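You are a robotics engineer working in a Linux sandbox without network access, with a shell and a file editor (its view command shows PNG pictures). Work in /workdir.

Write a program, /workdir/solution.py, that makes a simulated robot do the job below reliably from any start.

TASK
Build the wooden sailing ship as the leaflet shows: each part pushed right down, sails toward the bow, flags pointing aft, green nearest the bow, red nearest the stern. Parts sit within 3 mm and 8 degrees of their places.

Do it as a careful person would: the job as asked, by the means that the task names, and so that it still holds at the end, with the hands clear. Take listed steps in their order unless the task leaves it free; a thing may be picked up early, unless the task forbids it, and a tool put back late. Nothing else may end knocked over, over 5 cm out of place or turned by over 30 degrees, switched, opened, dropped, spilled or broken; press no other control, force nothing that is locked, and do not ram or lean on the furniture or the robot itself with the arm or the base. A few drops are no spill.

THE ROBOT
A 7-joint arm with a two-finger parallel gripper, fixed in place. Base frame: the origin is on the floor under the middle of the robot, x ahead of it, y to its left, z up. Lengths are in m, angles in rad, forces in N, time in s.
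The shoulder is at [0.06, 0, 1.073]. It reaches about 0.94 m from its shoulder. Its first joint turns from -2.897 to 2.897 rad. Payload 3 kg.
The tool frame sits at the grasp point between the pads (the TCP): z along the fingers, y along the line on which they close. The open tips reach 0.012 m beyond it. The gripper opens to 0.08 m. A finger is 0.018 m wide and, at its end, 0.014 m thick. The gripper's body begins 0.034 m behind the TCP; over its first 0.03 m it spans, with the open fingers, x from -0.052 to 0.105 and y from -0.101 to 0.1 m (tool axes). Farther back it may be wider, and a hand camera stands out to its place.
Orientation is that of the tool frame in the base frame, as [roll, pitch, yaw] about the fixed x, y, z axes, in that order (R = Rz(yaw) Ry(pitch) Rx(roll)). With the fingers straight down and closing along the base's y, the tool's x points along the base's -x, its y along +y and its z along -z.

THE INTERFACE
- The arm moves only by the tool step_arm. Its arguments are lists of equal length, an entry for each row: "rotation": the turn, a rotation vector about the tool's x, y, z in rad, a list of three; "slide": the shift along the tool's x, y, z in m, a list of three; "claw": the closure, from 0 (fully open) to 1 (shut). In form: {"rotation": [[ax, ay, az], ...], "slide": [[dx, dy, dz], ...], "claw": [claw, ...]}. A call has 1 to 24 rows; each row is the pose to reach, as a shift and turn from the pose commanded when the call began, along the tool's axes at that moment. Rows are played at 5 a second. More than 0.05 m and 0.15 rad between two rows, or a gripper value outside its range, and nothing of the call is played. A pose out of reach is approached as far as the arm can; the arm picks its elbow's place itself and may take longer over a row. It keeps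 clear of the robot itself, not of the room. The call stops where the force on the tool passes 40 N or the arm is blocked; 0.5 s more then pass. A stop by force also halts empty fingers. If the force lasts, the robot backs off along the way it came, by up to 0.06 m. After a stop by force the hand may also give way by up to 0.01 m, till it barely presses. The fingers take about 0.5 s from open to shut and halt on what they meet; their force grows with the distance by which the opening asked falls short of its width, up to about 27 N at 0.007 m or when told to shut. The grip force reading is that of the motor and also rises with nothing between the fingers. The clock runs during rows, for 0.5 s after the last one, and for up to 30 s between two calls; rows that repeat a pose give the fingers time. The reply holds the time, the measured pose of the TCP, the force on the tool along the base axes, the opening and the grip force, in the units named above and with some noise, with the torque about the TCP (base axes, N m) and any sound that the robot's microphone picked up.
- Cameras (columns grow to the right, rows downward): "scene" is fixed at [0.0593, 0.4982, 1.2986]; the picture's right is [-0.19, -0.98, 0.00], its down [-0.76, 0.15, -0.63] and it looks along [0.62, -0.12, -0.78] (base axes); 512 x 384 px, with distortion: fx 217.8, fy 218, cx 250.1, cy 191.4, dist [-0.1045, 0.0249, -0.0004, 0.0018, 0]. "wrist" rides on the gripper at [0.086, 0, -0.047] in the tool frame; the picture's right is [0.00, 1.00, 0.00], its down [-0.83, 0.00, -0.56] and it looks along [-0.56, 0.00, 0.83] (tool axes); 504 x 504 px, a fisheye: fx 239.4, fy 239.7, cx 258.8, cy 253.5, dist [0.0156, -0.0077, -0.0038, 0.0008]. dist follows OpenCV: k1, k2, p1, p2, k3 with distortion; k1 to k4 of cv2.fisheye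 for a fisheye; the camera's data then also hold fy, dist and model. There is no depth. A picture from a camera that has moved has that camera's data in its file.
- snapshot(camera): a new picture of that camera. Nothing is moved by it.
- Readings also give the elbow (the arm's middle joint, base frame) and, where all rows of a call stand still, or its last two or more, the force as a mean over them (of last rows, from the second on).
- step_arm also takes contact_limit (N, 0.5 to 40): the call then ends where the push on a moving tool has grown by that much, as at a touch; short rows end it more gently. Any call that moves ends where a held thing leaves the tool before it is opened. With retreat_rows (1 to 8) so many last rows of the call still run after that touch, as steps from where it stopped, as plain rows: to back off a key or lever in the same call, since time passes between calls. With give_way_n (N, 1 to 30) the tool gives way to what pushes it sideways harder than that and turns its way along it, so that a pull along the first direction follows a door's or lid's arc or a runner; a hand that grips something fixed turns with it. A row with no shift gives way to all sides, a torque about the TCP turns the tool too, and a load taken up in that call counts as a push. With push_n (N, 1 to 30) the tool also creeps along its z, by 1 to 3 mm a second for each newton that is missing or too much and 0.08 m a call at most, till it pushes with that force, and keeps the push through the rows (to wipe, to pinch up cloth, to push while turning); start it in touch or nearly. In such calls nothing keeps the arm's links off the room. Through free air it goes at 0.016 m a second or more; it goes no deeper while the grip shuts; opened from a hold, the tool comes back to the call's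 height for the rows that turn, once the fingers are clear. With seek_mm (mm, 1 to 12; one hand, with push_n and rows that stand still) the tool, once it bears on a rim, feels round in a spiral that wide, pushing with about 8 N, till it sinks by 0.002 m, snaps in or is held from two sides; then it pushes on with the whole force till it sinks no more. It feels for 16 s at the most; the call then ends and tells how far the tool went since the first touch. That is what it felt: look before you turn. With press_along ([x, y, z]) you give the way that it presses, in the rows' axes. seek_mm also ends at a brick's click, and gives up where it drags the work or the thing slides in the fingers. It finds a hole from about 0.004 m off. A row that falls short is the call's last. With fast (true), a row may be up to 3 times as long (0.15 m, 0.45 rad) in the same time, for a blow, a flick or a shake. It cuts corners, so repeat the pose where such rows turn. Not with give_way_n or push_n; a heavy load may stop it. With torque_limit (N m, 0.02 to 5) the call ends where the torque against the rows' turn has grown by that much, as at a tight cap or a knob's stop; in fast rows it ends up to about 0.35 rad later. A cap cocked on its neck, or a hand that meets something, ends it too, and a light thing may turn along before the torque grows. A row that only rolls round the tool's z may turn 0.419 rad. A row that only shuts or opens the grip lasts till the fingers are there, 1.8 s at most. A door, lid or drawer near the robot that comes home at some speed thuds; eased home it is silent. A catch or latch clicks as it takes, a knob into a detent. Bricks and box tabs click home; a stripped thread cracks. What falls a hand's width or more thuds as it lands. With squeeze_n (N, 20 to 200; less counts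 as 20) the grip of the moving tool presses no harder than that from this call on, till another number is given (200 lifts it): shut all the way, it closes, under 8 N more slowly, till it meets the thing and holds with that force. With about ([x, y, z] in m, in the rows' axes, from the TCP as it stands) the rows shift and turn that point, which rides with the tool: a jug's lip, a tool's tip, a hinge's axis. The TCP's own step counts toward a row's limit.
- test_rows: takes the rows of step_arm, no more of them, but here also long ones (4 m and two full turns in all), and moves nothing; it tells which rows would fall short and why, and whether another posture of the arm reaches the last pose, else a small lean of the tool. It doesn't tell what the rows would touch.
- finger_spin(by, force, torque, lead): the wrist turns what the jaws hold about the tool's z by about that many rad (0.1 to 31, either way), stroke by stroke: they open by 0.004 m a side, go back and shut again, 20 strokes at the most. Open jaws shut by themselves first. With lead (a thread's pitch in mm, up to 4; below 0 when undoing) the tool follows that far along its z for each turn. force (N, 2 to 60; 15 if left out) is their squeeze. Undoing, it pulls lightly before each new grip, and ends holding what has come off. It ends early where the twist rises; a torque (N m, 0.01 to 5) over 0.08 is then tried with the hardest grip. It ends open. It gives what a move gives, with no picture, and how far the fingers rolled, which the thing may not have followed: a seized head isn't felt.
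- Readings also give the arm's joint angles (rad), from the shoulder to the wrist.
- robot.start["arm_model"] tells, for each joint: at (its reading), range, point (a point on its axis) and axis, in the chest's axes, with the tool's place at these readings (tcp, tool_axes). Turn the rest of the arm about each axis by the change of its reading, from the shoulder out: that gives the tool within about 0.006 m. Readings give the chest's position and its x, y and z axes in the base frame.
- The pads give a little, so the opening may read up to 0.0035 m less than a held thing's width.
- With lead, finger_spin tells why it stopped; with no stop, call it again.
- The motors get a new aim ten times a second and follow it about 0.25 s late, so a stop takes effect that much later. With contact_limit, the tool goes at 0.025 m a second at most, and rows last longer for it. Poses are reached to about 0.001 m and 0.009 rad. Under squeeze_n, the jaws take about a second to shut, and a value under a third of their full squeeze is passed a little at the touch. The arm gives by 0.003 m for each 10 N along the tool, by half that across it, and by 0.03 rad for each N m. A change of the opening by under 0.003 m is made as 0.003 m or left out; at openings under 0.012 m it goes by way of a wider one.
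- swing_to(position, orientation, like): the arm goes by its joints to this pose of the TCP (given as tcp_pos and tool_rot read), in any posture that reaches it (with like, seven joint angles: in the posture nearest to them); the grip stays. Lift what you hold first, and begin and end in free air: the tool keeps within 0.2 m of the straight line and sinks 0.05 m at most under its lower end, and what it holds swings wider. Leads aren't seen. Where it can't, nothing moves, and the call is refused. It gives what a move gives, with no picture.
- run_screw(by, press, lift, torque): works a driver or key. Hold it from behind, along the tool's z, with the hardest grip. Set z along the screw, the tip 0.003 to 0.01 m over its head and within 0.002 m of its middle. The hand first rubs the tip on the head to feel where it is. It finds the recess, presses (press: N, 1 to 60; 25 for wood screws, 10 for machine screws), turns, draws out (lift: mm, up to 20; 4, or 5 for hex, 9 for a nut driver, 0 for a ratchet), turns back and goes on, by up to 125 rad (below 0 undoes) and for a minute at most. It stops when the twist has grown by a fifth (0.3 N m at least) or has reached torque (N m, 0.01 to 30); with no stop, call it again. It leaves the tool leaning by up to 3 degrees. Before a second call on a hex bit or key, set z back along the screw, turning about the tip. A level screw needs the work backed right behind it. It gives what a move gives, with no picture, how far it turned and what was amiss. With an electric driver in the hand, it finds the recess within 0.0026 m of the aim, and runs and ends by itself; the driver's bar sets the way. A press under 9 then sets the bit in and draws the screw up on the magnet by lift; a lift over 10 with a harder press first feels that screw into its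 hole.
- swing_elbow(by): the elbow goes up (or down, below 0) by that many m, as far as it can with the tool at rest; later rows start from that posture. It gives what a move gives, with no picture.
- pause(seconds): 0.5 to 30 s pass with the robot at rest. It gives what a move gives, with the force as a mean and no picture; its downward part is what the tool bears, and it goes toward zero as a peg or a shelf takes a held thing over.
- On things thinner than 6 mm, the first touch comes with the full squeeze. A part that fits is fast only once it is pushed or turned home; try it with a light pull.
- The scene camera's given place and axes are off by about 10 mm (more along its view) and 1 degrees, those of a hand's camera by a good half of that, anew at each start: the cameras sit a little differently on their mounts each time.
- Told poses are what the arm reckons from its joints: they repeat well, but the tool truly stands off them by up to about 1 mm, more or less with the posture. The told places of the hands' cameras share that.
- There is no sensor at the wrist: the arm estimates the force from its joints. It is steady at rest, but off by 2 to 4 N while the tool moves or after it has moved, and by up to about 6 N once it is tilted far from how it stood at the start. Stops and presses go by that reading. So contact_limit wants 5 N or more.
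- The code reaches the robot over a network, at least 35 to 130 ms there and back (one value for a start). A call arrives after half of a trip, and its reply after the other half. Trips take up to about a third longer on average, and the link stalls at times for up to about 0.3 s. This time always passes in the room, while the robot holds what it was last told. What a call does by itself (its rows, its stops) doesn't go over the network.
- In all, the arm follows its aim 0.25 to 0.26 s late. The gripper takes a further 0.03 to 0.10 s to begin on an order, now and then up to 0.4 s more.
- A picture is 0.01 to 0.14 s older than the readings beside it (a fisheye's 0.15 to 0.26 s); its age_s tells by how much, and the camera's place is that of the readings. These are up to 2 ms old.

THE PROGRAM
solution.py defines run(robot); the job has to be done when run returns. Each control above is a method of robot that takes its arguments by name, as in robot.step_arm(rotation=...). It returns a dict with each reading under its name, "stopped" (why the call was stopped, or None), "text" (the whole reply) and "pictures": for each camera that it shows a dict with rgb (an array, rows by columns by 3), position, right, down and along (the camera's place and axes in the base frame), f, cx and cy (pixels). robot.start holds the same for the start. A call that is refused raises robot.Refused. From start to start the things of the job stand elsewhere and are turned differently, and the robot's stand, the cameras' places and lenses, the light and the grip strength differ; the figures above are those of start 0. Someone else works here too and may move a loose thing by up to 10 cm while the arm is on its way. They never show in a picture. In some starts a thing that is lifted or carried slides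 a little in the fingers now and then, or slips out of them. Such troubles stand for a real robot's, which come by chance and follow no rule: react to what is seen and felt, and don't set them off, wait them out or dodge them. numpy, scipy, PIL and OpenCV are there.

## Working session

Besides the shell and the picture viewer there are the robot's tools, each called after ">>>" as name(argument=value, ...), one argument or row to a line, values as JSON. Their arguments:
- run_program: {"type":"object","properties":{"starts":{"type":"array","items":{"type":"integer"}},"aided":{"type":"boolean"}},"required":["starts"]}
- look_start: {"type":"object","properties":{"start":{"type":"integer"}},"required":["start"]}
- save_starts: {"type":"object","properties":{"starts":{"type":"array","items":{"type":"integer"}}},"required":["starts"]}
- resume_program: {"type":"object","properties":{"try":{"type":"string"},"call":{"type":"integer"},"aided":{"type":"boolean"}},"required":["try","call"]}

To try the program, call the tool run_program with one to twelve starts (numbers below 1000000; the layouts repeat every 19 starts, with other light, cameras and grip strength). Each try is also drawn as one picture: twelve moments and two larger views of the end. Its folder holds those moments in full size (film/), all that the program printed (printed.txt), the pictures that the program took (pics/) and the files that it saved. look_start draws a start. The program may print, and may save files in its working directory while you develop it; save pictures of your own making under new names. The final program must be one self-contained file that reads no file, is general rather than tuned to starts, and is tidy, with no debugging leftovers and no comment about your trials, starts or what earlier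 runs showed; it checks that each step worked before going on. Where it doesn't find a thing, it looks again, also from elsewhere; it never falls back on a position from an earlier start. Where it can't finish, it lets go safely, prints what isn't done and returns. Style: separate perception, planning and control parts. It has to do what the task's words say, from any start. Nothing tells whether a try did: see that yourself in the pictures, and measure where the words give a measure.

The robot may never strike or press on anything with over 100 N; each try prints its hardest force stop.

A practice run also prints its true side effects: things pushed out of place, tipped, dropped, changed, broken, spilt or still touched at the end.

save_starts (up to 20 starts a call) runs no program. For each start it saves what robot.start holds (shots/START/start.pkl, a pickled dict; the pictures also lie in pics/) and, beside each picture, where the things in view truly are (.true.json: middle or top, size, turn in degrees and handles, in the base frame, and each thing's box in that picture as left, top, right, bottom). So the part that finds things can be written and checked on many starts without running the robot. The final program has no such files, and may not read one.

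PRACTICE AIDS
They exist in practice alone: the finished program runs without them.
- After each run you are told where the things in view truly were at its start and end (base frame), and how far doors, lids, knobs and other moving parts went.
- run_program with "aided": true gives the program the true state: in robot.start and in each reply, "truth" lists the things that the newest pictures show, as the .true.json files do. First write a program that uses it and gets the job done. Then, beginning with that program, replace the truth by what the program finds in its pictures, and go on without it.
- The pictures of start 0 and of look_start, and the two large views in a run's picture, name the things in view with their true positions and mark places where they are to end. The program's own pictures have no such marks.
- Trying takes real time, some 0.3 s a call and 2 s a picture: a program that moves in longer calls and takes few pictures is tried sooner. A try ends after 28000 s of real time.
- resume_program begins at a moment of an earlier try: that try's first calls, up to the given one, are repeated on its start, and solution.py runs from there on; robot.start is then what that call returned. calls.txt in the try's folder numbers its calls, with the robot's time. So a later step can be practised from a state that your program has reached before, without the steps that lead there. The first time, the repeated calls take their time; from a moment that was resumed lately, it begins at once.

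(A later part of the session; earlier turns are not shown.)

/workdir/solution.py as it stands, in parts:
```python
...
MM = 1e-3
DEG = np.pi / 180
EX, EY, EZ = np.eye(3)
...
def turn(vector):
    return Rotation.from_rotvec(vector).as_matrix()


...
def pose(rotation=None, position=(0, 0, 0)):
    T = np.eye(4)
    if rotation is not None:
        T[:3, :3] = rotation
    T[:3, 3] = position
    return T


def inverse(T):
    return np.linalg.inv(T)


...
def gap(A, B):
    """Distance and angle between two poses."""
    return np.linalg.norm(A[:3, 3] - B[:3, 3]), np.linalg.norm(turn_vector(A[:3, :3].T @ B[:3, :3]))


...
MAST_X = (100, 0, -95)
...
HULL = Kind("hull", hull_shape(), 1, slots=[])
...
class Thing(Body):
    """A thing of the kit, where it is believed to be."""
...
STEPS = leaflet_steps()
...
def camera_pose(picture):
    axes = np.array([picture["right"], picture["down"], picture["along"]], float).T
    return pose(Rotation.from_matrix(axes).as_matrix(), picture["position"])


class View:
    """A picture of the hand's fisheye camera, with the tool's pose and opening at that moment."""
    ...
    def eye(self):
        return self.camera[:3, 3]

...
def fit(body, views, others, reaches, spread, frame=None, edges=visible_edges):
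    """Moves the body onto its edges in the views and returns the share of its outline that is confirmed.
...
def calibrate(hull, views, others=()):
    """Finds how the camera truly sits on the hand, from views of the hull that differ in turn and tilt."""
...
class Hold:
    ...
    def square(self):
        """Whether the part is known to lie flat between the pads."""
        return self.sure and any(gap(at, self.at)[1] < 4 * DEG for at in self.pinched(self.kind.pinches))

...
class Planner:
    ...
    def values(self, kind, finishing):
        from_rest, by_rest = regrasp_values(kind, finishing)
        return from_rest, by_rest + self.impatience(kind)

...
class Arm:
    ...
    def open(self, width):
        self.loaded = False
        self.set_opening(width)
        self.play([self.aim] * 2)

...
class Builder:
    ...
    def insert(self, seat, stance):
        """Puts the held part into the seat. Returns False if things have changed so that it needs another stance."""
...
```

View /workdir/runs/039_start268/film.png

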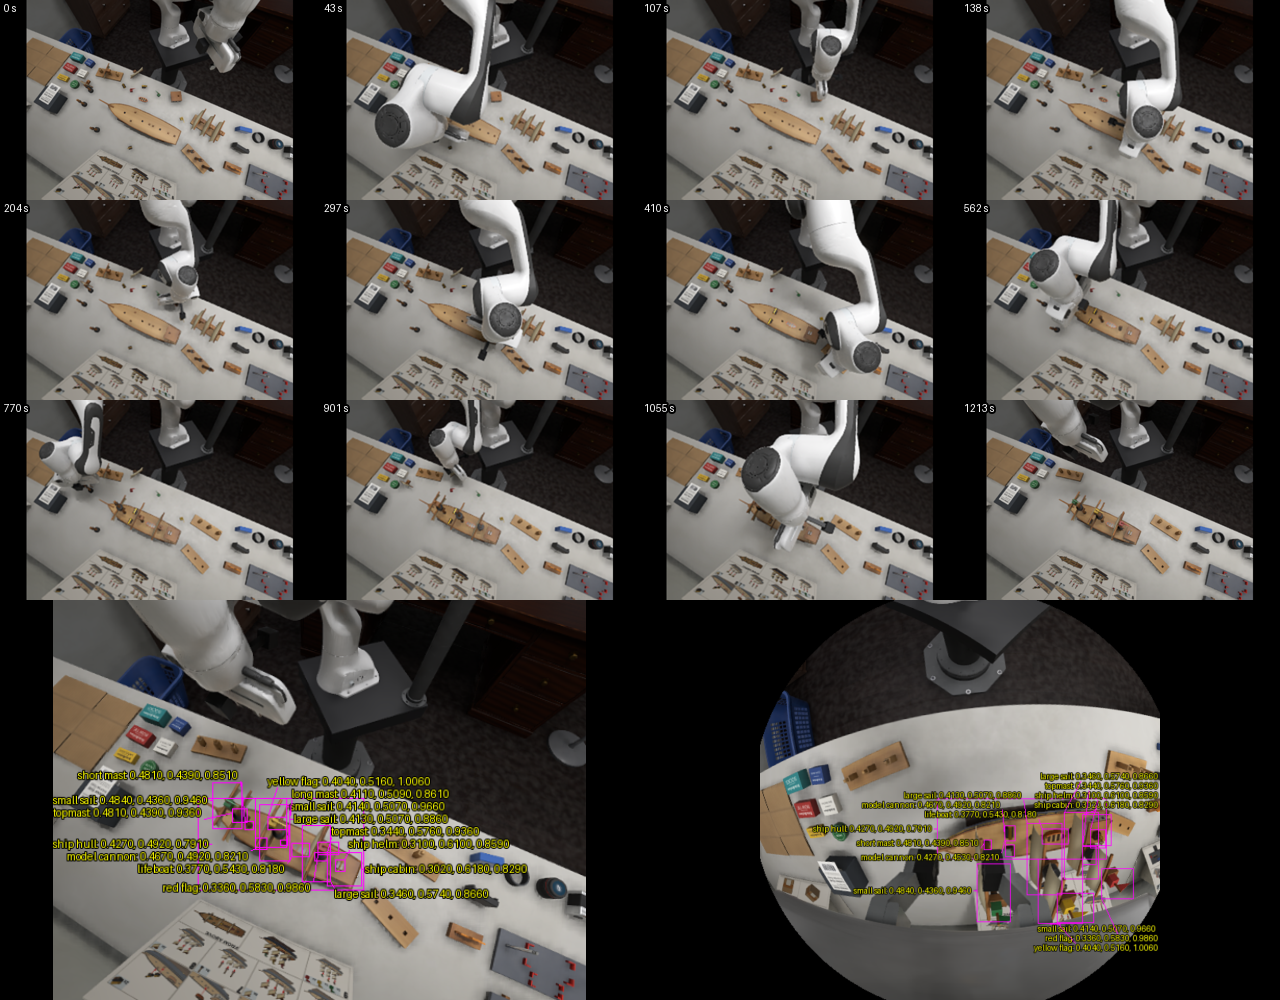

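```bash
cd /workdir && cat src/l_job.py | grep -v '#DBG'; sed -n 1,60p src/k_look.py | grep -v '#DBG'
```

```text
# =============================================================================
# Control: the job
# =============================================================================

class Builder:
    ABOVE = 35 * MM  # how far over a part the hand has a last look
    MISSES = np.array([(0, 0), (0.6, 0), (1.2, 0), (-1.2, 0), (0.6, 1.2), (0.6, -1.2), (2.4, 0), (-2.4, 0)]) * MM

    def __init__(self, robot):
        self.arm, self.scene, kin = Arm(robot), Scene(), Kinematics(robot.start)
        self.scout, self.planner = Scout(self.arm, kin, self.scene), Planner(kin, self.scene)
        self.prepared, self.uncovered, self.hunts = set(), [], 0
        self.passed_over = None  # the last part for which a close look called for another stance; once is enough

    def empty_seats(self):
        """The empty seats of the leaflet's first step that is not done."""
        return next(filter(None, ([seat for seat in seats if seat not in self.scene.seated] for seats in STEPS)), [])

    def build(self):
        scout = self.scout
        for _ in range(110):
            try:
                if not scout.surveyed:
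                    scout.survey()
                elif scout.hold:
                    self.lay_down()
                elif scout.suspects:
                    scout.search_suspects()
                elif self.empty_seats():
                    self.advance(self.empty_seats())
                elif self.inspect():
                    return
            except Trouble as trouble:
                print(f"Trying again, as {trouble}.")
                self.recover()
        raise Stuck("too much went wrong")

    def advance(self, seats):
        """Makes one move toward filling the seats."""
        self.scene.caution = 1.0
        move = NO_MOVE if seats[0] in self.prepared else self.planner.precaution(seats)
        if not move.thing:
            self.prepared.update(seats)
            move = self.planner.move_toward(seats)
        if move.thing:
            self.make(move)
        else:
            self.hunt(seats)

    def hunt(self, seats):
        """Goes after a part that is lacking or cannot be taken: looks anew, drags it out, lifts fallen sails, searches."""
        scene, scout = self.scene, self.scout
        self.hunts += 1
        if self.hunts > 10:
            raise Stuck("a part could not be found or taken")
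        scene.doubted = [thing for thing in scene.loose if any(thing.kind is seat.kind for seat in seats)]
        fallen = [thing for thing in scene.loose if thing.kind in SAILS and thing.pose[2, 2] < 0.98 and thing not in self.uncovered]
        if scene.doubted and self.hunts % 5 == 1:
            for thing in scene.doubted:
                scout.lose(thing)
        elif self.hunts % 5 and (move := self.planner.drag_out(scene.doubted)).thing:
            self.make(move)
        elif self.hunts > 1 and (move := self.planner.next_move([(thing, None) for thing in fallen])).thing:
            scout.suspects.append(move.thing.middle)
            self.make(move)
        else:
            scene.failures.clear()
            scout.search_everywhere()

    def inspect(self):
        """Looks the finished ship over; tells whether all its parts are in their places."""
        views = self.scout.around(self.scene.hull.middle, 0.3)
        self.scout.follow_ship(views)
        self.scout.audit_seats(views)
        return not self.empty_seats()

    def recover(self):
        arm, scout = self.arm, self.scout
        self.prepared.clear()
        if scout.hold and not arm.loaded:
            scout.hold = None
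            scout.suspects.append(arm.tool[:3, 3])

    def leave(self):
        """Puts down what the hand still holds and takes the hand away."""
        for _ in range(3):
            with contextlib.suppress(Trouble, Stuck):
                if self.arm.loaded:
                    self.lay_down()
        self.recover()
        with contextlib.suppress(Trouble):
            self.scout.travel(self.scout.high_up(heading(self.arm.tool[:3, 3])))

    def make(self, move):
        with self.attempt(move.stance):
            stance, views = self.approach(move)
            if stance is None:
                return
            if move.drag is not None:
                return self.drag(move.thing, stance, move.drag)
            if stance.width == 0:
                return self.tip(move.thing, stance)
            self.take(move.thing, stance, views)
        if not move.seat:
            self.scene.cleared.append(move.thing.middle)
        hold = self.scout.hold
        for _ in range(4):
            stance = move.seat and hold.square and self.planner.seat_site(move.seat, hold.grasp).stance(0)
            if not stance or not (move.direct or stance.cost < MOVE_COST):
                break
            with self.attempt(stance):
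                if self.insert(move.seat, stance):
                    return
        self.lay_down(move.seat)

    @contextlib.contextmanager
    def attempt(self, stance):
        """Notes the stance if things go wrong in it, so that another is chosen next time."""
        try:
            yield
        except Trouble:
            self.scene.failures.append(stance.tool)
            raise

    def approach(self, move):
        """Looks at the part from above. Returns the stance for it as it truly lies, None if the move is off, and the views."""
        thing, scout = move.thing, self.scout
        self.arm.set_opening(self.arm.FULL_OPENING)
        views = scout.both_sides(shifted(move.stance.tool, move.stance.way + 2 * self.ABOVE * EZ))
        if not views:
            raise Trouble("the part is out of reach")
        seen = refitted(thing, views, self.scene.things, scout.rng)
        if seen.merit < 0.3:
            scout.lose(thing)
            return None, views
        before, thing.pose = thing.pose, squared(thing.kind, seen.pose)
        apart, angle = gap(before, thing.pose)
        if not scout.audit(views, thing.middle) or apart > 6 * MM or angle > 12 * DEG:
            return None, views
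        stance = self.planner.pick_site(thing, grasps=move.stance.grasp).stance(0)
        if stance and stance.cost < move.stance.cost + 1.5:
            return stance, views
        if thing is self.passed_over and apart < 2.5 * MM:
            thing.pose = before
            return move.stance, views
        self.passed_over = thing
        return None, views

    def come_down(self, stance, goal):
        """Brings the hand over a pose near the stance, and down to it."""
        arm, kin = self.arm, self.scout.kin
        if not self.scout.travel(goal):
            raise Trouble("the place is out of reach")
        if self.scene.obstacles().link_room(kin.links(kin.solve([stance.tool], arm.joints, steps=8)[0]))[0] < -0.1:
            raise Trouble("the arm would touch something")
        if not arm.loaded:
            arm.set_opening(stance.width and stance.width + 2 * PAD_GAP)
        arm.creep(goal)

    def way_out(self, stance):
        return stance.way if stance.way.any() else self.ABOVE * EZ

    def withdraw(self, stance):
        self.arm.move(shifted(self.arm.tool, self.way_out(stance)), self.arm.GENTLE)

    def look_again(self, thing, views):
        """Adds a view of the part to the others and refines its pose; tells whether it is still there."""
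        scout = self.scout
        views.append(self.arm.look())
        if scout.clear_views(thing, views[-1:], 0.5) and scout.sighting(thing, views[-1:]).merit < 0.15:
            scout.lose(thing)
            return False
        seen = refitted(thing, views, self.scene.things)
        if gap(seen.pose, thing.pose)[0] < 3 * MM:
            thing.pose = squared(thing.kind, seen.pose)
        return True

    def take(self, thing, stance, views):
        arm, scene, scout = self.arm, self.scene, self.scout
        self.come_down(stance, shifted(stance.tool, self.way_out(stance)))
        if not self.look_again(thing, views):
            raise Trouble("the part is gone")
        goal = thing.pose @ stance.grasp.poses[0]
        arrived = arm.feel([goal], 8) or gap(arm.tool, goal)[0] < 2 * MM
        if arrived:
            arm.move(goal)
            arrived = self.look_again(thing, views)
        if arrived:
            arm.shut()
        if not arrived or arm.empty or arm.force > 15:
            arm.open(stance.width + 2 * PAD_GAP)
            self.withdraw(stance)
            raise Trouble("the fingers missed the part")
        scene.remove(thing)
        scout.hold, arm.loaded = Hold(thing, views[-1], arm.look(), scene.things), True
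        arm.move(shifted(arm.tool, 0.02 * EZ), arm.SLOW)
        arm.move(shifted(arm.tool, 0.02 * EZ), arm.GENTLE)
        scout.look()

    def tip(self, sail, stance):
        """Tips over a sail that stands on its back, with the shut fingers."""
        fallen, paths = tipping_push(sail)
        path = min(paths, key=lambda path: gap(path[0], stance.tool)[1])
        self.come_down(stance, path[0])
        self.arm.feel(path[1:], 9)
        self.scene.failures.append(stance.tool)
        self.withdraw(stance)
        sail.pose = fallen
        self.confirm(sail)

    def drag(self, thing, stance, way):
        """Pulls a part over the bench by whatever the fingers get hold of; it has to be found anew after that."""
        arm = self.arm
        self.come_down(stance, shifted(stance.tool, self.way_out(stance)))
        self.scene.failures.append(stance.tool)
        if arm.feel([stance.tool], 8) or gap(arm.tool, stance.tool)[0] < 3 * MM:
            arm.shut()
            arm.feel([shifted(arm.tool, 2 * MM * EZ), shifted(arm.tool, way + 2 * MM * EZ)], 7)
            thing.pose = shifted(thing.pose, way)
        self.let_go(stance)
        self.scout.lose(thing)

    def confirm(self, thing):
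        """Looks whether a part has come to rest where it should."""
        scout = self.scout
        views = scout.both_sides(shifted(self.arm.tool, self.ABOVE * EZ))
        seen = refitted(thing, views, self.scene.things, scout.rng)
        if seen.merit < 0.5:
            scout.lose(thing)
        else:
            thing.pose = squared(thing.kind, seen.pose)

    def lay_down(self, seat=None):
        arm, scene, scout = self.arm, self.scene, self.scout
        hold = scout.hold
        scene.detours[hold.kind] += 1
        for last_try in (False, False, True):
            stance, rest = self.planner.lay_down(hold.kind, hold.grasp, seat)
            if stance is None:
                raise Stuck("there is no room to put a part down")
            scout.travel(shifted(stance.tool, self.ABOVE * EZ))
            if not scout.audit([scout.look()], rest[:3, 3]):
                scout.search_suspects()
            elif last_try or self.as_planned(stance):
                break
        with self.attempt(stance):
            self.come_down(stance, shifted(stance.tool, (0.015 if hold.sure else self.ABOVE) * EZ))
        if by_flap(hold.kind, stance.grasp)[0]:
            self.roll_over(stance)
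        else:
            arm.feel([shifted(stance.tool, -0.5 * MM * EZ)], 5)
            self.let_go(stance)
        thing = Thing(hold.kind, rest)
        scene.add([thing])
        self.uncovered.append(thing)
        self.confirm(thing)

    def as_planned(self, stance):
        """Whether the part is still held as it was when the stance was planned."""
        apart, angle = gap(stance.grasp.poses[0], inverse(self.scout.hold.at))
        return apart < 1.5 * MM and angle < 3 * DEG

    def let_go(self, stance):
        self.arm.open(stance.width + 2 * PAD_GAP)
        self.scout.hold = None
        self.withdraw(stance)

    def roll_over(self, stance):
        """Sets a sail on the edge of its hub, and leads it over into its leaning rest."""
        arm, path = self.arm, rolling_path(stance.grasp)
        arm.feel([shifted(stance.tool, -1.5 * MM * EZ)], 5)
        for at, width in zip(path.poses[1:], path.widths[1:]):
            arm.open(width)
            arm.move(stance.part @ at, arm.SLOW)
        self.scout.hold = None
        self.withdraw(stance)

    def seat_goal(self, seat, place, views):
        """The tool's pose with the held part right down at its place in the hull's frame, going by what the seat is on."""
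        scene = self.scene
        base = scene.seated.get(seat.base, scene.hull)
        seen = Thing(base.kind, base.pose)
        spread = (1.5 * MM, 1.5 * MM, MM, 0.005, 0.005, 0.005) if seat.base else (MM, MM, 0.5 * MM, 0.001, 0.001, 0.01)
        support = fit(seen, views, neighbours(base, self.scout.screens(views[-1], base)), (4, 3, 2), spread)
        correction = seen.pose @ inverse(base.pose) if support > 0.25 else np.eye(4)
        return correction @ scene.hull.pose @ place @ inverse(self.scout.hold.at)

    def insert(self, seat, stance):
        """Puts the held part into the seat. Returns False if things have changed so that it needs another stance."""
        arm, scene, scout = self.arm, self.scene, self.scout
        place = min(seat.poses, key=lambda T: gap(scene.hull.pose @ T, stance.part)[1])
        views = scout.both_sides(shifted(stance.tool, (seat.depth + self.ABOVE) * EZ))
        if not views or not scout.follow_ship(views) or not self.as_planned(stance):
            return False
        goal = self.seat_goal(seat, place, views)
        if max(scout.hold.merits[-3:]) < 0.5:
            raise Trouble("it is not clear how the part is held")
        self.come_down(stance, shifted(goal, (seat.depth + 0.009) * EZ))
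        sideways = unit(stance.tool[:3, 1] * (1, 1, 0))
        for miss in self.MISSES:
            view = scout.look()
            if not self.as_planned(stance):
                return False
            goal = self.seat_goal(seat, place, views + [view])
            if seat.kind in MASTS:
                goal = shifted(goal, mast_correction(view, scout.hold.body(view.tool), goal @ scout.hold.at))
            if self.press(shifted(goal, miss[0] * np.cross(sideways, EZ) + miss[1] * sideways), seat.depth):
                break
            arm.move(shifted(goal, (seat.depth + 0.012) * EZ), arm.GENTLE)
        else:
            raise Trouble("the part does not go in")
        part = Thing(seat.kind, scene.hull.pose @ place)
        scene.fill(seat, part)
        self.hunts = 0
        self.let_go(stance)
        views = scout.both_sides(shifted(arm.tool, self.ABOVE * EZ))
        if views and scout.follow_ship(views) and not scout.sits(part, views):
            scout.suspects.append(part.middle)
        return True

    def press(self, goal, depth):
        """Lowers the part, and once it has entered pushes it right down; tells whether it went there."""
        arm, aim = self.arm, self.arm.corrected(goal)
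        for height, gain in ((6.5, 0.8), (4.5, 0.5), (2.5, 0.33)):
            arm.follow([shifted(aim, (depth + height * MM) * EZ)], arm.STEADY)
            aim = between(aim, arm.corrected(goal), gain)
        for force in (6, 14):
            arm.play(arm.rows([shifted(aim, -(2 + force / 2) * MM * EZ)], arm.SLOW), contact_limit=force)
            aim, short = arm.corrected(goal), arm.tool[2, 3] - goal[2, 3]
            if short < -(1 + force / 2) * MM:
                raise Trouble("the part has passed its seat")
            if short > depth - 0.6 * MM:
                break
        arm.ease_off()
        return short < 3 * MM


def run(robot):
    builder = Builder(robot)
    try:
        builder.build()
    except Stuck as reason:
        print(f"Stopped, as {reason}.")
    builder.leave()
    undone = [seat.name for seats in STEPS for seat in seats if seat not in builder.scene.seated]
    print("Not fitted: " + ", ".join(undone) if undone else "The ship is built.")


# =============================================================================
# Control: going places and looking
# =============================================================================

class Scout:
    """Takes the hand over the things on the bench, and keeps the scene up to date with what the camera shows."""

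    def __init__(self, arm, kin, scene):
        self.arm, self.kin, self.scene = arm, kin, scene
        self.rng = np.random.default_rng(0)
        self.hold, self.surveyed = None, False
        self.suspects = []  # places near which a thing has gone missing

    def travel(self, goal):
        """Takes the hand to the goal, or as near above it as is safe; tells whether that is within reach."""
        arm, obstacles = self.arm, self.scene.obstacles(more=self.scene.as_seated(self.scene.ever_filled))
        for _ in range(3):
            poses = route(self.kin, obstacles, arm.aim, arm.joints, goal, self.hold and self.hold.body())
            if poses is None:
                return False
            try:
                if gap(poses[0], arm.aim)[0] > 2 * MM:
                    arm.move(poses[0])
                if self.kin.elbow_sag(arm.joints) > 0.02:
                    arm.raise_elbow()
                arm.follow(poses, arm.FAST)
                return True
            except FellShort:
                arm.raise_elbow()
        return False

    def look(self):
        view = self.arm.look()
        if self.hold:
            self.hold.follow(view)
        return view

    def tour(self, goals):
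        return [self.look() for goal in goals if self.travel(goal)]

    def camera_at(self, eye, yaw, dip):
        """The tool's pose in which the camera is at the eye and looks toward yaw, down by dip."""
        along, right = level(yaw) * np.cos(dip) - EZ * np.sin(dip), level(yaw + np.pi / 2)
        return pose(np.array([right, np.cross(along, right), along]).T, eye) @ inverse(self.arm.mount)

    def within_reach(self, eye, reach=0.68):
        outward = (eye - self.kin.shoulder) * (1, 1, 0)
        return eye - unit(outward) * max(0, np.linalg.norm(outward) - reach)

    def both_sides(self, tool):
        """Views from either side of a pose of the tool, or from the pose itself where those are out of reach."""
        side = 0.04 * unit(tool[:3, 1] * (1, 1, 0))
        side *= np.sign((self.arm.tool[:3, 3] - tool[:3, 3]) @ side) or 1
        views = self.tour([shifted(tool, side), shifted(tool, -side)])
        return views if len(views) == 2 else views + self.tour([tool])
```

```bash
cd /workdir && grep -l "STOP" runs/*/log.txt 2>/dev/null | tail -30; grep -h "STOP" runs/0[23]*/log.txt | sed -E 's/\[.*//' | sed -E 's/[0-9]+(\.[0-9]+)?/N/g' | sort | uniq -c | sort -rn | head -20
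```

```text
runs/013_start38/log.txt
runs/014_start38/log.txt
runs/015_start39/log.txt
runs/015_start42/log.txt
runs/018_start40/log.txt
runs/018_start48/log.txt
runs/018_start50/log.txt
runs/018_start53/log.txt
runs/019_start72/log.txt
runs/020_start73/log.txt
runs/021_start107/log.txt
runs/024_start129/log.txt
runs/026_start167/log.txt
runs/026_start169/log.txt
runs/027_start176/log.txt
runs/027_start181/log.txt
runs/028_start206/log.txt
runs/029_start209/log.txt
runs/029_start211/log.txt
runs/029_start212/log.txt
runs/029_start214/log.txt
runs/030_start107/log.txt
runs/030_start218/log.txt
runs/034_start229/log.txt
runs/034_start230/log.txt
runs/034_start231/log.txt
runs/036_start248/log.txt
     18  N cN pN STOP stopped in row N: the held thing left the tool; the commanded pose is now the measured one 
     12 N cN pN STOP stopped in row N: the held thing left the tool; the commanded pose is now the measured one 
      3  N cN pN STOP stopped in row N: the force on the tool passed its limit at N N (the readings are from after the stop); the commanded pose is now the measured one 
```

```bash
cd /workdir && grep -B6 -A4 "passed its limit" runs/0[23]*/log.txt | cut -c1-260
```

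```text
runs/027_start176/log.txt- 375 c273 p95   press 14 short 6.9 [-0.3  0.3] [-2.2, -0.2, 2.2]
runs/027_start176/log.txt- 377 c276 p96   base 0.73 [0.2 0.3 0.3|0.1 -0.2 0.2] held 0.82 T(-0 2 1) y0 t1/1
runs/027_start176/log.txt- 382 c280 p96   press 6 short 7.0 [ 0.  -0.3] [-0.2 -0.2] [0.1 0.4] [-0.5  0.5] [-0.1, -0.5, 0.1]
runs/027_start176/log.txt- 383 c281 p96   press 14 short 7.0 [-0.6  0.5] [-0.7, -0.1, 1.3]
runs/027_start176/log.txt- 385 c284 p97   base 0.73 [0.2 0.3 0.2|0.1 -0.2 0.2] held 0.84 T(0 2 1) y0 t1/0
runs/027_start176/log.txt- 389 c288 p97   press 6 short 6.1 [-0.8  0.5] [0.4 0.3] [0.3 0.5] [-0.  -0.1] [-2.0, -1.2, -0.5]
runs/027_start176/log.txt: 390 c289 p97 STOP stopped in row 4: the force on the tool passed its limit at 40 N (the readings are from after the stop); the commanded pose is now the measured one [383.5 429.3 825.7|166.0 69.1 -0.1]
runs/027_start176/log.txt- 390 c289 p97   press 14 short -0.9 [-0.8 -0.2] [-0.1, 0.9, -0.4]
runs/027_start176/log.txt- 398 c297 p99   SEATED cannon to starboard
runs/027_start176/log.txt- 398 c297 p99   sits cannon@381,426 0.56 2 [-0.3 -0.5 -0.7|-0.3 -0.5 0.1] T(-1 1 0) y0 t0/0
runs/027_start176/log.txt- 398 c297 p99 checkpoint cpu 163 mem 210/395
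--
runs/029_start209/log.txt- 360 c262 p97 checkpoint cpu 100 mem 251/402
runs/029_start209/log.txt- 360 c262 p97 MOVE short mast a-107 r0@522,679 -> short mast at the stern  18.9 w40 tilt 15
runs/029_start209/log.txt- 394 c266 p99   seen 0.58 [-0.3 -1.2 -0.3|-0.7 0.7 -4.9] T(0 -1 -1) y-106 t106/107
runs/029_start209/log.txt- 397 c269 p100   again 0.54 [0.8 0.3 -0.0|0.3 -0.3 -4.3]
runs/029_start209/log.txt- 400 c272 p101   again 0.50 [-1.6 -1.1 0.8|-0.5 0.7 -6.0]
runs/029_start209/log.txt- 402 c274 p102   pinch 0.10 open 10.6 3 [2.4 3.1 0.2|-8.6 2.6 -44.7]
runs/029_start209/log.txt: 403 c275 p102 STOP stopped in row 2: the force on the tool passed its limit at 40 N (the readings are from after the stop); the commanded pose is now the measured one [530.8 681.9 775.9|-42.3 159.3 6.3]
runs/029_start209/log.txt- 403 c275 p102 TROUBLE the part slipped out of the fingers
runs/029_start209/log.txt- 403 c275 p102 checkpoint cpu 174 mem 254/402
runs/029_start209/log.txt- 403 c275 p102 search [0.5308 0.6819 0.7759]
runs/029_start209/log.txt- 416 c288 p108   audit mast rack@446,720 0.17 4 0.23
--
runs/034_start231/log.txt- 430 c293 p98   sits cannon@621,128 0.56 2 [-0.3 -0.4 -0.0|0.7 -0.0 -0.3] 
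runs/034_start231/log.txt- 430 c293 p98 checkpoint cpu 150 mem 247/396
runs/034_start231/log.txt- 430 c293 p98 MOVE cannon@543,160 -> cannon to port  6.3 w41 tilt 15
runs/034_start231/log.txt- 444 c298 p100   seen 0.69 [-0.3 -0.6 -0.0|0.0 -0.0 0.3] 
runs/034_start231/log.txt- 447 c301 p101   again 0.65 [-0.1 -0.1 -0.0|-0.0 -0.0 0.0]
runs/034_start231/log.txt- 450 c304 p102   again 0.65 [-0.0 -0.0 0.0|0.0 0.0 0.0]
runs/034_start231/log.txt: 452 c305 p102 STOP stopped in row 3: the force on the tool passed its limit at 40 N (the readings are from after the stop); the commanded pose is now the measured one [538.4 156.7 756.7|-172.9 -31.3 -22.8]
runs/034_start231/log.txt- 452 c306 p103   pinch 0.00 open 21.4 2 [-1.8 3.7 -0.5|-6.2 -0.0 23.4]
runs/034_start231/log.txt- 455 c309 p104   held 0.87 askew [-1.5 2.9 -0.1|-6.3 -0.2 23.5] 
runs/034_start231/log.txt- 470 c313 p105   SLID 0.39 0.70 [-0.1 0.0 0.5|-0.0 6.5 0.0] 
runs/034_start231/log.txt- 488 c325 p108   laid cannon a73 r0@488,52 0.25 [-9.1 -5.7 11.9|-8.4 73.4 10.9] 
```

```bash
cd /workdir && ls runs/039_start268/pics | tail -4; cat runs/039_start268/pics/$(ls runs/039_start268/pics | grep json | sort -n | tail -1); echo; cat dev/rl.py; grep -n -A32 "^class Seat" solution.py; grep -n -A25 "^def fit(" solution.py; grep -n -A14 "^def refitted" solution.py;  grep -n -A30 "^class View" solution.py
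```

```text
994_wrist.json
994_wrist.png
997_wrist.json
997_wrist.png
{"position": [0.4972, 0.3746, 1.1156], "right": [-0.7949, 0.6068, 0.0017], "down": [0.5988, 0.7839, 0.1644], "along": [0.0985, 0.1317, -0.9864], "f": 239.4, "cx": 258.8, "cy": 253.5, "fy": 239.7, "dist": [0.0156, -0.0077, -0.0038, 0.0008], "model": "fisheye", "age_s": 0.22}
from common import *
import os
def rdir(run,start=None): return glob.glob(f'/workdir/runs/{run:03d}_start{"*" if start is None else start}')[0]
class Run:
    def __init__(s,run,start=None):
        s.dir=rdir(run,start); s.d=pickle.load(open(s.dir+'/state.pkl','rb'))
        s.files=sorted(glob.glob(f'{s.dir}/pics/*_wrist.png'),key=lambda f:int(f.split('/')[-1].split('_')[0]))
        s.files=s.files[len(s.files)-max(len(s.files)-1,0):]
        s.states=s.d['states']; View.mount_error=s.states[0]['mount_error']
    def v(s,p):
        "p as in the log (1-based: the picture just taken)"
        m=s.d['pics'][p-1]; v=View(vw.load(s.files[p-1]),m['tool'],m['opening']); v.truth=m['truth']; v.meta=m; return v
    def state(s,call): return [x for x in s.states if x['call']<=call][-1]
    def scene(s,call):
        st=s.state(call); sc=Scene(); kinds={k.name:k for k in RACKS+PARTS+[LEAFLET]}
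        sc.bench,sc.hull,sc.failures=st['bench'],Thing(HULL,st['hull']),st['failures']
        sc.add([Thing(kinds[n],p) for n,p in st['things']]); sc.clutter=st['clutter']
        sc.seated.update({seat:Thing(seat.kind,st['seated'][seat.name]) for seats in STEPS for seat in seats if seat.name in st['seated']})
        return sc
SEATS={s.name:s for seats in STEPS for s in seats}
510:class Seat:
511-    """A part's place on the hull or on the part in another seat (mm), and the turns (degrees) in which it may sit there.
512-
513-    depth is the way that it slides from the first touch until it is right down.
514-    """
515-
516-    def __init__(self, kind, where, place, turns, depth, base=None):
517-        self.kind, self.name, self.depth, self.base = kind, f"{kind.name} {where}".strip(), depth * MM, base
518-        self.place = np.multiply(place, MM) + (base.place if base else 0)
519-        self.poses = [pose(turn(EZ * angle * DEG), self.place) for angle in turns]
520-
521-
522-def leaflet_steps():
523-    """The seats in the order of the leaflet's steps; within a step the order is free."""
524-    any_turn, stations = (0, *QUARTERS), ("at the bow", "in the middle", "at the stern")
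525-    cabin = Seat(CABIN, "", (-154, 0, DECK), (0,), 8)
526-    masts = [Seat(kind, where, (x, 0, DECK - 15), any_turn, 15)
527-             for kind, where, x in zip((SHORT_MAST, LONG_MAST, SHORT_MAST), stations, MAST_X)]
528-    collars = [mast.kind.shape.size[2] / MM - 26 for mast in masts]
529-    topmasts = [Seat(TOPMAST, where, (0, 0, z + 12), any_turn, 14, mast) for where, z, mast in zip(stations, collars, masts)]
530-    return [[cabin],
531-            [Seat(BOAT, "", (-48, 0, DECK), (0, 180), 8), Seat(HELM, "", (12, 0, 30), (0, 180), 8, cabin)],
532-            [Seat(CANNON, "to starboard", (52, -24, DECK), (0,), 8), Seat(CANNON, "to port", (52, 24, DECK), (180,), 8)],
533-            masts,
534-            [Seat(LARGE_SAIL, where, (0, 0, z), (0,), 26, mast) for where, z, mast in zip(stations, collars, masts)],
535-            topmasts,
536-            [Seat(SMALL_SAIL, where, (0, 0, 62), (0,), 25, topmast) for where, topmast in zip(stations, topmasts)],
537-            [Seat(flag, "", (0, 0, 74), (0,), 13, topmast) for flag, topmast in zip(FLAGS, topmasts)]]
538-
539-
540-STEPS = leaflet_steps()
541-
542-
741:def fit(body, views, others, reaches, spread, frame=None, edges=visible_edges):
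742-    """Moves the body onto its edges in the views and returns the share of its outline that is confirmed.
743-
744-    spread tells how far the pose may be off: three shifts and three turns in the frame, by default at the body's middle.
745-    """
746-    first, frame = body.pose, pose(None, body.middle) if frame is None else frame
747-    basis = np.kron(np.eye(2), frame[:3, :3])
748-    stiffness = basis @ np.diag(1 / np.square(spread)) @ basis.T
749-    drift = np.zeros(6)
750-    for reach in reaches:
751-        matches = [EdgeMatch(view, body, others, reach, edges) for view in views]
752-        for tolerance in (reach, 0.7 * reach, 0.5 * reach):
753-            world, gradient, offset, weight = (np.concatenate(x) for x in zip(*[m.terms(tolerance) for m in matches]))
754-            J = twist_jacobian(world, gradient, frame[:3, 3] + drift[:3])
755-            drift += np.linalg.solve((J.T * weight) @ J + stiffness, (J.T * weight) @ offset - stiffness @ drift)
756-            body.pose = nudged(first, drift, frame[:3, 3])
757-    confirmed, seen = np.sum([m.support() for m in matches], 0)
758-    return confirmed / (seen + 3)
759-
760-
761-def calibrate(hull, views, others=()):
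762-    """Finds how the camera truly sits on the hand, from views of the hull that differ in turn and tilt."""
763-    damping = np.diag(1 / np.square([0.02] * 3 + [0.05] * 3 + [0.01] * 3 + [0.02] * 3))
764-    standing = np.diag(1 / np.square([np.inf, np.inf, 0.1 * MM, 0.01 * DEG, 0.01 * DEG] + [np.inf] * 7))
765-    for reach in (9, 7, 5, 4, 3, 2, 2):
766-        matches = [EdgeMatch(view, hull, others, reach) for view in views]
1282:def refitted(thing, views, others, rng=None):
1283-    """The part as the views show it, at rest if that fits them. With rng, other turns and places nearby are tried too."""
1284-    others = [other for other in others if other is not thing]
1285-    best = settle(Thing(thing.kind, thing.pose), views, others, spread=(3 * MM,) * 3 + (0.08,) * 3)
1286-    if rng:
1287-        variant = best_variant(thing, views, others, rng, 2 if best.merit > 0.55 else 12)
1288-        best = variant if variant.merit > best.merit + 0.03 else best
1289-    if (rest := at_rest(best)) is not None:
1290-        resting = settle(Thing(thing.kind, rest), views, others, (3, 2), (2 * MM, 2 * MM, 0.5 * MM, 0.003, 0.003, 0.1))
1291-        best = resting if resting.merit > best.merit - 0.05 else best
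1292-    return best
1293-
1294-
1295-def foot_edges(view, body, others):
1296-    points, tangents = visible_edges(view, body, others)
578:class View:
579-    """A picture of the hand's fisheye camera, with the tool's pose and opening at that moment."""
580-
581-    mount_error = np.eye(4)
582-
583-    def __init__(self, picture, tool, opening):
584-        self.told, self.tool, self.opening = camera_pose(picture), tool, opening
585-        self.focal = np.array([picture["f"], picture["fy"]], np.float32)
586-        self.centre = np.array([picture["cx"], picture["cy"]], np.float32)
587-        self.dist = np.array(picture["dist"], np.float32)
588-        self.rgb = np.asarray(picture["rgb"])
589-        self.hand = fingers_at(tool, opening) + [Body(PALM_FRONT, tool)]
590-        self._mask_made_for = None
591-
592-    @property
593-    def camera(self):
594-        return self.told @ View.mount_error
595-
596-    @property
597-    def eye(self):
598-        return self.camera[:3, 3]
599-
600-    @property
601-    @functools.lru_cache(8)
602-    def smooth(self):
603-        return cv2.GaussianBlur(self.rgb.astype(np.float32), (0, 0), 0.55)
604-
605-    @functools.cached_property
606-    def materials(self):
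607-        return material_map(self.smooth)
608-
```

```bash
cd /workdir && grep -n -B2 -A28 "^STEPS" solution.py; grep -n -A22 "^class Thing" solution.py; cmp solution.py runs/039_start269/solution.py && cmp solution.py runs/038_start260/solution.py && echo same
```

```text
538-
539-
540:STEPS = leaflet_steps()
541-
542-
543-# =============================================================================
544-# Perception: pictures
545-# =============================================================================
546-
547-# Per material: ranges of log brightness against the bench, of hue in degrees and of saturation.
548-TONES = {BENCH: ((-0.5, 9), (-999, 999), (-9, 0.085)), PINE: ((-1.5, 9), (45, 69), (0.22, 0.9)),
549-         TEAK: ((-9, 9), (28, 60), (0.17, 9)), CLOTH: ((-1.3, 9), (57, 85), (0.09, 0.32)),
550-         DARK: ((-9, -0.7), (-999, 999), (-9, 0.35)), YELLOW: ((-9, 9), (64, 88), (0.3, 9)),
551-         RED: ((-9, 9), (-12, 16), (0.17, 9)), GREEN: ((-9, 9), (125, 215), (0.12, 9))}
552-TONE_BLUR = (0.35, 8, 0.06)
553-
554-
555-def material_map(rgb):
556-    """For each pixel, how well it fits each material (0 to 255), whatever the light and the colour cast."""
557-    logs = np.log(rgb + 6)
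558-    glaring = (rgb > 245).any(2) & (rgb > 215).all(2)
559-    pale = ~glaring & (logs[..., 2] > np.percentile(logs[::4, ::4, 2], 93) - 0.45)
560-    tone = cv2.transform(logs, np.array([[1 / 3, 1 / 3, 1 / 3], [1, -1, 0], [0, 1, -1]]))
561-    light, warm, green = cv2.split(tone - np.median(tone[pale][::7], 0))
562-    saturation = np.hypot(warm, green) * ~glaring
563-    plain = ((saturation < 0.05) & (light > -0.8)).astype(np.float32)
564-    light -= cv2.blur(plain * light, (41, 41)) / (cv2.blur(plain, (41, 41)) + 0.03)
565-    measures = light, (np.degrees(np.arctan2(green, warm)) + 90) % 360 - 90, saturation
566-    fits = np.empty(light.shape + (len(TONES),), np.uint8)
567-    for material, ranges in TONES.items():
568-        margins = [np.minimum(m - low, high - m) / blur for m, (low, high), blur in zip(measures, ranges, TONE_BLUR)]
502:class Thing(Body):
503-    """A thing of the kit, where it is believed to be."""
504-
505-    def __init__(self, kind, at):
506-        super().__init__(kind.shape, at)
507-        self.kind, self.merit = kind, 0.0
508-
509-
510-class Seat:
511-    """A part's place on the hull or on the part in another seat (mm), and the turns (degrees) in which it may sit there.
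512-
513-    depth is the way that it slides from the first touch until it is right down.
514-    """
515-
516-    def __init__(self, kind, where, place, turns, depth, base=None):
517-        self.kind, self.name, self.depth, self.base = kind, f"{kind.name} {where}".strip(), depth * MM, base
518-        self.place = np.multiply(place, MM) + (base.place if base else 0)
519-        self.poses = [pose(turn(EZ * angle * DEG), self.place) for angle in turns]
520-
521-
522-def leaflet_steps():
523-    """The seats in the order of the leaflet's steps; within a step the order is free."""
524-    any_turn, stations = (0, *QUARTERS), ("at the bow", "in the middle", "at the stern")
same
```

```bash
cd /workdir && cat > tmp/final_check.py <<'E'
import sys,re,glob,json,cv2,numpy as np
sys.path.insert(0,'/workdir')
from solution import *
ENDS={
'038_start260':"hull .515 .455 .791 134;cabin .639 .326 .829 134;helm .631 .335 .859 -46;boat .566 .403 .818 -46;cannon .476 .455 .821 -46;cannon .516 .494 .821 134;short .598 .369 .851 134;large .53 .44 .886 134;top .599 .369 .936 -46;small .597 .372 .946 133;red .606 .362 .986 134;long .533 .437 .861 -46;large .596 .372 .866 133;small .46 .512 .946 134;yellow .54 .431 1.006 134;short .463 .509 .851 -46",
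'038_start261':"hull .533 .527 .791 -45;cabin .407 .653 .829 -45;helm .415 .645 .859 -45;boat .482 .578 .818 -45;cannon .532 .487 .821 -45;short .586 .473 .851 45;large .452 .609 .866 -45;top .516 .544 .956 -135;small .451 .609 .946 -45;red .441 .618 .986 -45;long .515 .544 .861 45;large .518 .542 .886 -45;top .586 .473 .936 45;small .589 .471 .946 -44;yellow .509 .551 1.006 -45;short .449 .612 .851 -45",
'038_start262':"hull .453 .409 .791 -45;cabin .327 .536 .829 -45;helm .335 .527 .859 -45;boat .402 .46 .818 135;cannon .492 .41 .821 135;cannon .452 .37 .821 -45;large .371 .492 .866 -45;top .436 .427 .956 -45;small .438 .425 .966 -45;red .362 .5 .986 -45;long .436 .427 .861 -45;large .509 .353 .866 -45;top .369 .494 .936 -45;small .509 .353 .946 -45;yellow .429 .434 1.006 -45;short .506 .355 .851 -45",
'038_start263':"hull .628 .433 .791 -37;cabin .487 .542 .829 -37;helm .497 .535 .859 -37;boat .571 .478 .818 -37;cannon .633 .394 .821 -37;short .533 .506 .851 143;large .692 .385 .866 -37;top .609 .449 .956 -127;small .537 .504 .946 -37;red .526 .512 .986 -37;long .609 .448 .861 53;large .612 .446 .886 -37;top .534 .506 .936 53;small .612 .446 .966 -37;yellow .601 .455 1.006 -37;short .688 .387 .851 143",
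'038_start264':"hull .504 .513 .791 -44;cabin .376 .638 .829 -44;helm .384 .63 .859 136;boat .452 .564 .818 136;cannon .504 .474 .821 -44;cannon .543 .514 .821 136;large .421 .594 .866 -44;top .558 .46 .936 46;small .49 .528 .966 -44;red .411 .603 .986 -45;large .489 .528 .886 -44;top .418 .597 .936 135;small .421 .594 .946 -45;yellow .48 .537 1.006 -44;short .558 .461 .851 -44;large .561 .458 .866 -44",
'038_start265':"hull .458 .535 .791 -50;cabin .344 .673 .829 -50;helm .352 .664 .859 -50;boat .411 .591 .818 129;cannon .454 .496 .821 -51;cannon .497 .531 .821 129;short .381 .627 .851 130;large .384 .624 .866 -50;top .442 .554 .956 -50;small .384 .624 .946 -51;red .376 .634 .986 -51;long .442 .554 .861 -51;large .444 .551 .886 -50;top .506 .477 .936 -141;small .508 .474 .946 -51;yellow .436 .561 1.006 -49",
'039_start266':"hull .642 .427 .791 -41;cabin .506 .544 .829 -41;helm .515 .536 .859 -41;boat .587 .474 .818 139;cannon .644 .388 .821 -41;cannon .681 .43 .821 139;short .551 .505 .851 -131;large .626 .441 .886 -41;top .699 .378 .936 139;small .554 .503 .946 -41;red .544 .512 .986 -40;long .623 .444 .861 -131;large .554 .503 .866 -41;top .551 .505 .936 139;small .627 .441 .966 -41;yellow .616 .449 1.006 -41",
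'039_start267':"hull .352 .564 .791 -39;cabin .213 .676 .829 -39;helm .222 .669 .859 141;boat .295 .61 .818 141;cannon .355 .525 .821 -39;cannon .391 .569 .821 143;short .259 .639 .851 -129;large .261 .637 .866 -39;top .41 .517 .936 141;small .261 .637 .946 -39;red .251 .645 .986 -39;long .333 .58 .861 141;large .335 .577 .886 -38;top .259 .639 .936 -129;small .413 .515 .946 -39;yellow .325 .586 1.006 -39",
'039_start268':"hull .427 .492 .791 -45;cabin .302 .618 .829 -45;helm .31 .61 .859 -45;boat .377 .543 .818 135;cannon .427 .453 .821 -45;cannon .467 .492 .821 135;large .413 .507 .886 -45;top .344 .576 .936 -45;small .414 .507 .966 -45;red .336 .583 .986 -44;long .411 .509 .861 -45;large .346 .574 .866 -45;top .481 .439 .936 135;small .484 .436 .946 -45;yellow .404 .516 1.006 -45;short .481 .439 .851 45",
'039_start269':"hull .648 .155 .791 -90;cabin .649 .333 .829 -90;helm .65 .322 .859 -90;boat .648 .228 .818 90;cannon .62 .128 .821 -90;cannon .676 .128 .821 90;short .649 .275 .851 -90;large .649 .271 .866 -90;top .648 .275 .936 0;small .649 .271 .946 -89;red .649 .285 .986 -89;long .648 .18 .861 -90;large .649 .176 .886 -90;top .648 .08 .936 0;small .649 .076 .946 -90;yellow .648 .19 1.006 -90"}
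mx=[x-24 for x in MAST_X]
NOM={'cabin':[(-178,0,829,0)],'helm':[(-166,0,859,0)],'boat':[(-72,0,818,0)],'cannon':[(28,-28,821,0),(28,28,821,180)],
 'short':[(mx[0],0,851,0),(mx[2],0,851,0)],'long':[(mx[1],0,861,0)],'large':[(x+3.7,0,z,0) for x,z in zip(mx,(866,886,866))],
 'top':[(x,0,z,0) for x,z in zip(mx,(936,956,936))],'small':[(x+3.7,0,z,0) for x,z in zip(mx,(946,966,946))],'red':[(mx[2]-10,0,986,0)],'yellow':[(mx[1]-10,0,1006,0)]}
SYM={'helm':180,'boat':180,'short':90,'long':90,'top':90}
crops=[]
for d,s in ENDS.items():
    it=[(x.split()[0],np.array(x.split()[1:],float)) for x in s.split(';')]
    h=it[0][1]; best=None
    for yaw in h[3]+np.linspace(-.5,.5,11):
        R=turn(EZ*yaw*DEG); errs=[];angs=[]
        for n,v in it[1:]:
            p=R.T@(v[:3]-(h[0],h[1],0))*1000
            q=min(NOM[n],key=lambda q:np.linalg.norm(p-q[:3])); errs.append(np.linalg.norm(p-q[:3]))
            m=SYM.get(n,360); angs.append(abs((v[3]-yaw-q[3]+m/2)%m-m/2))
        if best is None or np.sum(np.square(errs))<best[0]: best=(np.sum(np.square(errs)),yaw,max(errs),max(angs))
    yaw=best[1]; R=turn(EZ*yaw*DEG)
    fs=sorted(glob.glob(f'/workdir/runs/{d}/pics/*_wrist.png'),key=lambda f:int(f.split('/')[-1].split('_')[0]))
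    def load(f):
        j=json.load(open(f[:-4]+'.json')); j['rgb']=cv2.imread(f)[...,::-1].copy(); return j
    p0=load(fs[0])
    mount=pose(np.array([[0,1,0],[-.83,0,-.56],[-.56,0,.83]]).T,(.086,0,-.047))
    def view(f):
        j=load(f); return View(j,camera_pose(j)@inverse(mount),0.04)
    z0=0.986-(STEPS[-1][0].poses[0]@np.r_[Thing(STEPS[-1][0].kind,np.eye(4)).middle,1])[2]
    hull=Thing(HULL,pose(R,np.array([h[0],h[1],0.74])+R@(-0.024,0,0)))
    View.mount_error=np.eye(4)
    seats=[x for st in STEPS for x in st]
    views=[view(f) for f in fs[-7:-1]]
    parts={x:Thing(x.kind,hull.pose@x.poses[0]) for x in seats}
    calibrate(hull,views,list(parts.values()))
    parts={x:Thing(x.kind,hull.pose@x.poses[0]) for x in seats}
    out=[]
    for x in STEPS[-1]:
        t=Thing(x.kind,parts[x].pose); sup=fit(t,views,[hull]+[p for k,p in parts.items() if k is not x],(6,4,3,2),(6*MM,)*3+(.2,)*3)
        dd=R.T@(t.middle-parts[x].middle)*1000
        out.append(f"{x.kind.name.split()[0]} {np.round(dd,1)} {gap(t.pose,parts[x].pose)[1]/DEG:.0f}deg s{sup:.2f}")
    print(d,f"truth max {best[2]:.1f} mm {best[3]:.1f} deg |",' | '.join(out))
E
python tmp/final_check.py
```

```text
038_start260 truth max 1.7 mm 1.2 deg | green [-1.9 -0.4  2.3] 2deg s0.62 | yellow [-2.  -1.1  1.6] 3deg s0.52 | red [-2.7 -1.   0.9] 1deg s0.71
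038_start261 truth max 1.1 mm 1.1 deg | green [-3.1 -1.6  1.2] 1deg s0.72 | yellow [-2.8 -1.5  0.7] 4deg s0.55 | red [-2.9 -1.7  0.6] 1deg s0.72
038_start262 truth max 1.7 mm 0.2 deg | green [-0.4 -0.2  1.9] 1deg s0.66 | yellow [-0.7 -0.   1.8] 3deg s0.57 | red [-0.5 -0.6  1.9] 1deg s0.68
038_start263 truth max 1.4 mm 0.5 deg | green [-0.5  2.3  0.8] 1deg s0.72 | yellow [-0.5  3.2  0.4] 2deg s0.67 | red [0.9 2.7 1.6] 2deg s0.66
038_start264 truth max 1.6 mm 0.7 deg | green [-2.3  0.5  0.5] 2deg s0.43 | yellow [0.7 1.  1.5] 2deg s0.52 | red [-0.1  0.5  1.5] 0deg s0.87
038_start265 truth max 1.2 mm 1.4 deg | green [-0.3  3.1  0.4] 7deg s0.53 | yellow [-0.5  0.8  1.7] 2deg s0.39 | red [2.7 0.9 1.2] 6deg s0.39
039_start266 truth max 1.6 mm 0.7 deg | green [ 0.4  3.  -0.4] 2deg s0.71 | yellow [0.7 3.5 0.5] 2deg s0.53 | red [2.4 1.6 3.2] 5deg s0.47
039_start267 truth max 1.5 mm 1.9 deg | green [-0.6  2.1  1. ] 2deg s0.60 | yellow [-1.4  1.1  1.8] 2deg s0.41 | red [-0.2  1.3  2.6] 1deg s0.53
039_start268 truth max 1.4 mm 1.2 deg | green [-3.6 -0.2  1.2] 1deg s0.73 | yellow [-2.7 -0.4  1. ] 1deg s0.74 | red [-2.5 -0.7  0.8] 1deg s0.72
039_start269 truth max 1.6 mm 1.3 deg | green [-1.6  0.7  1.6] 1deg s0.61 | yellow [-2.7  0.   1.4] 1deg s0.57 | red [-2.   0.   1.7] 2deg s0.74
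```

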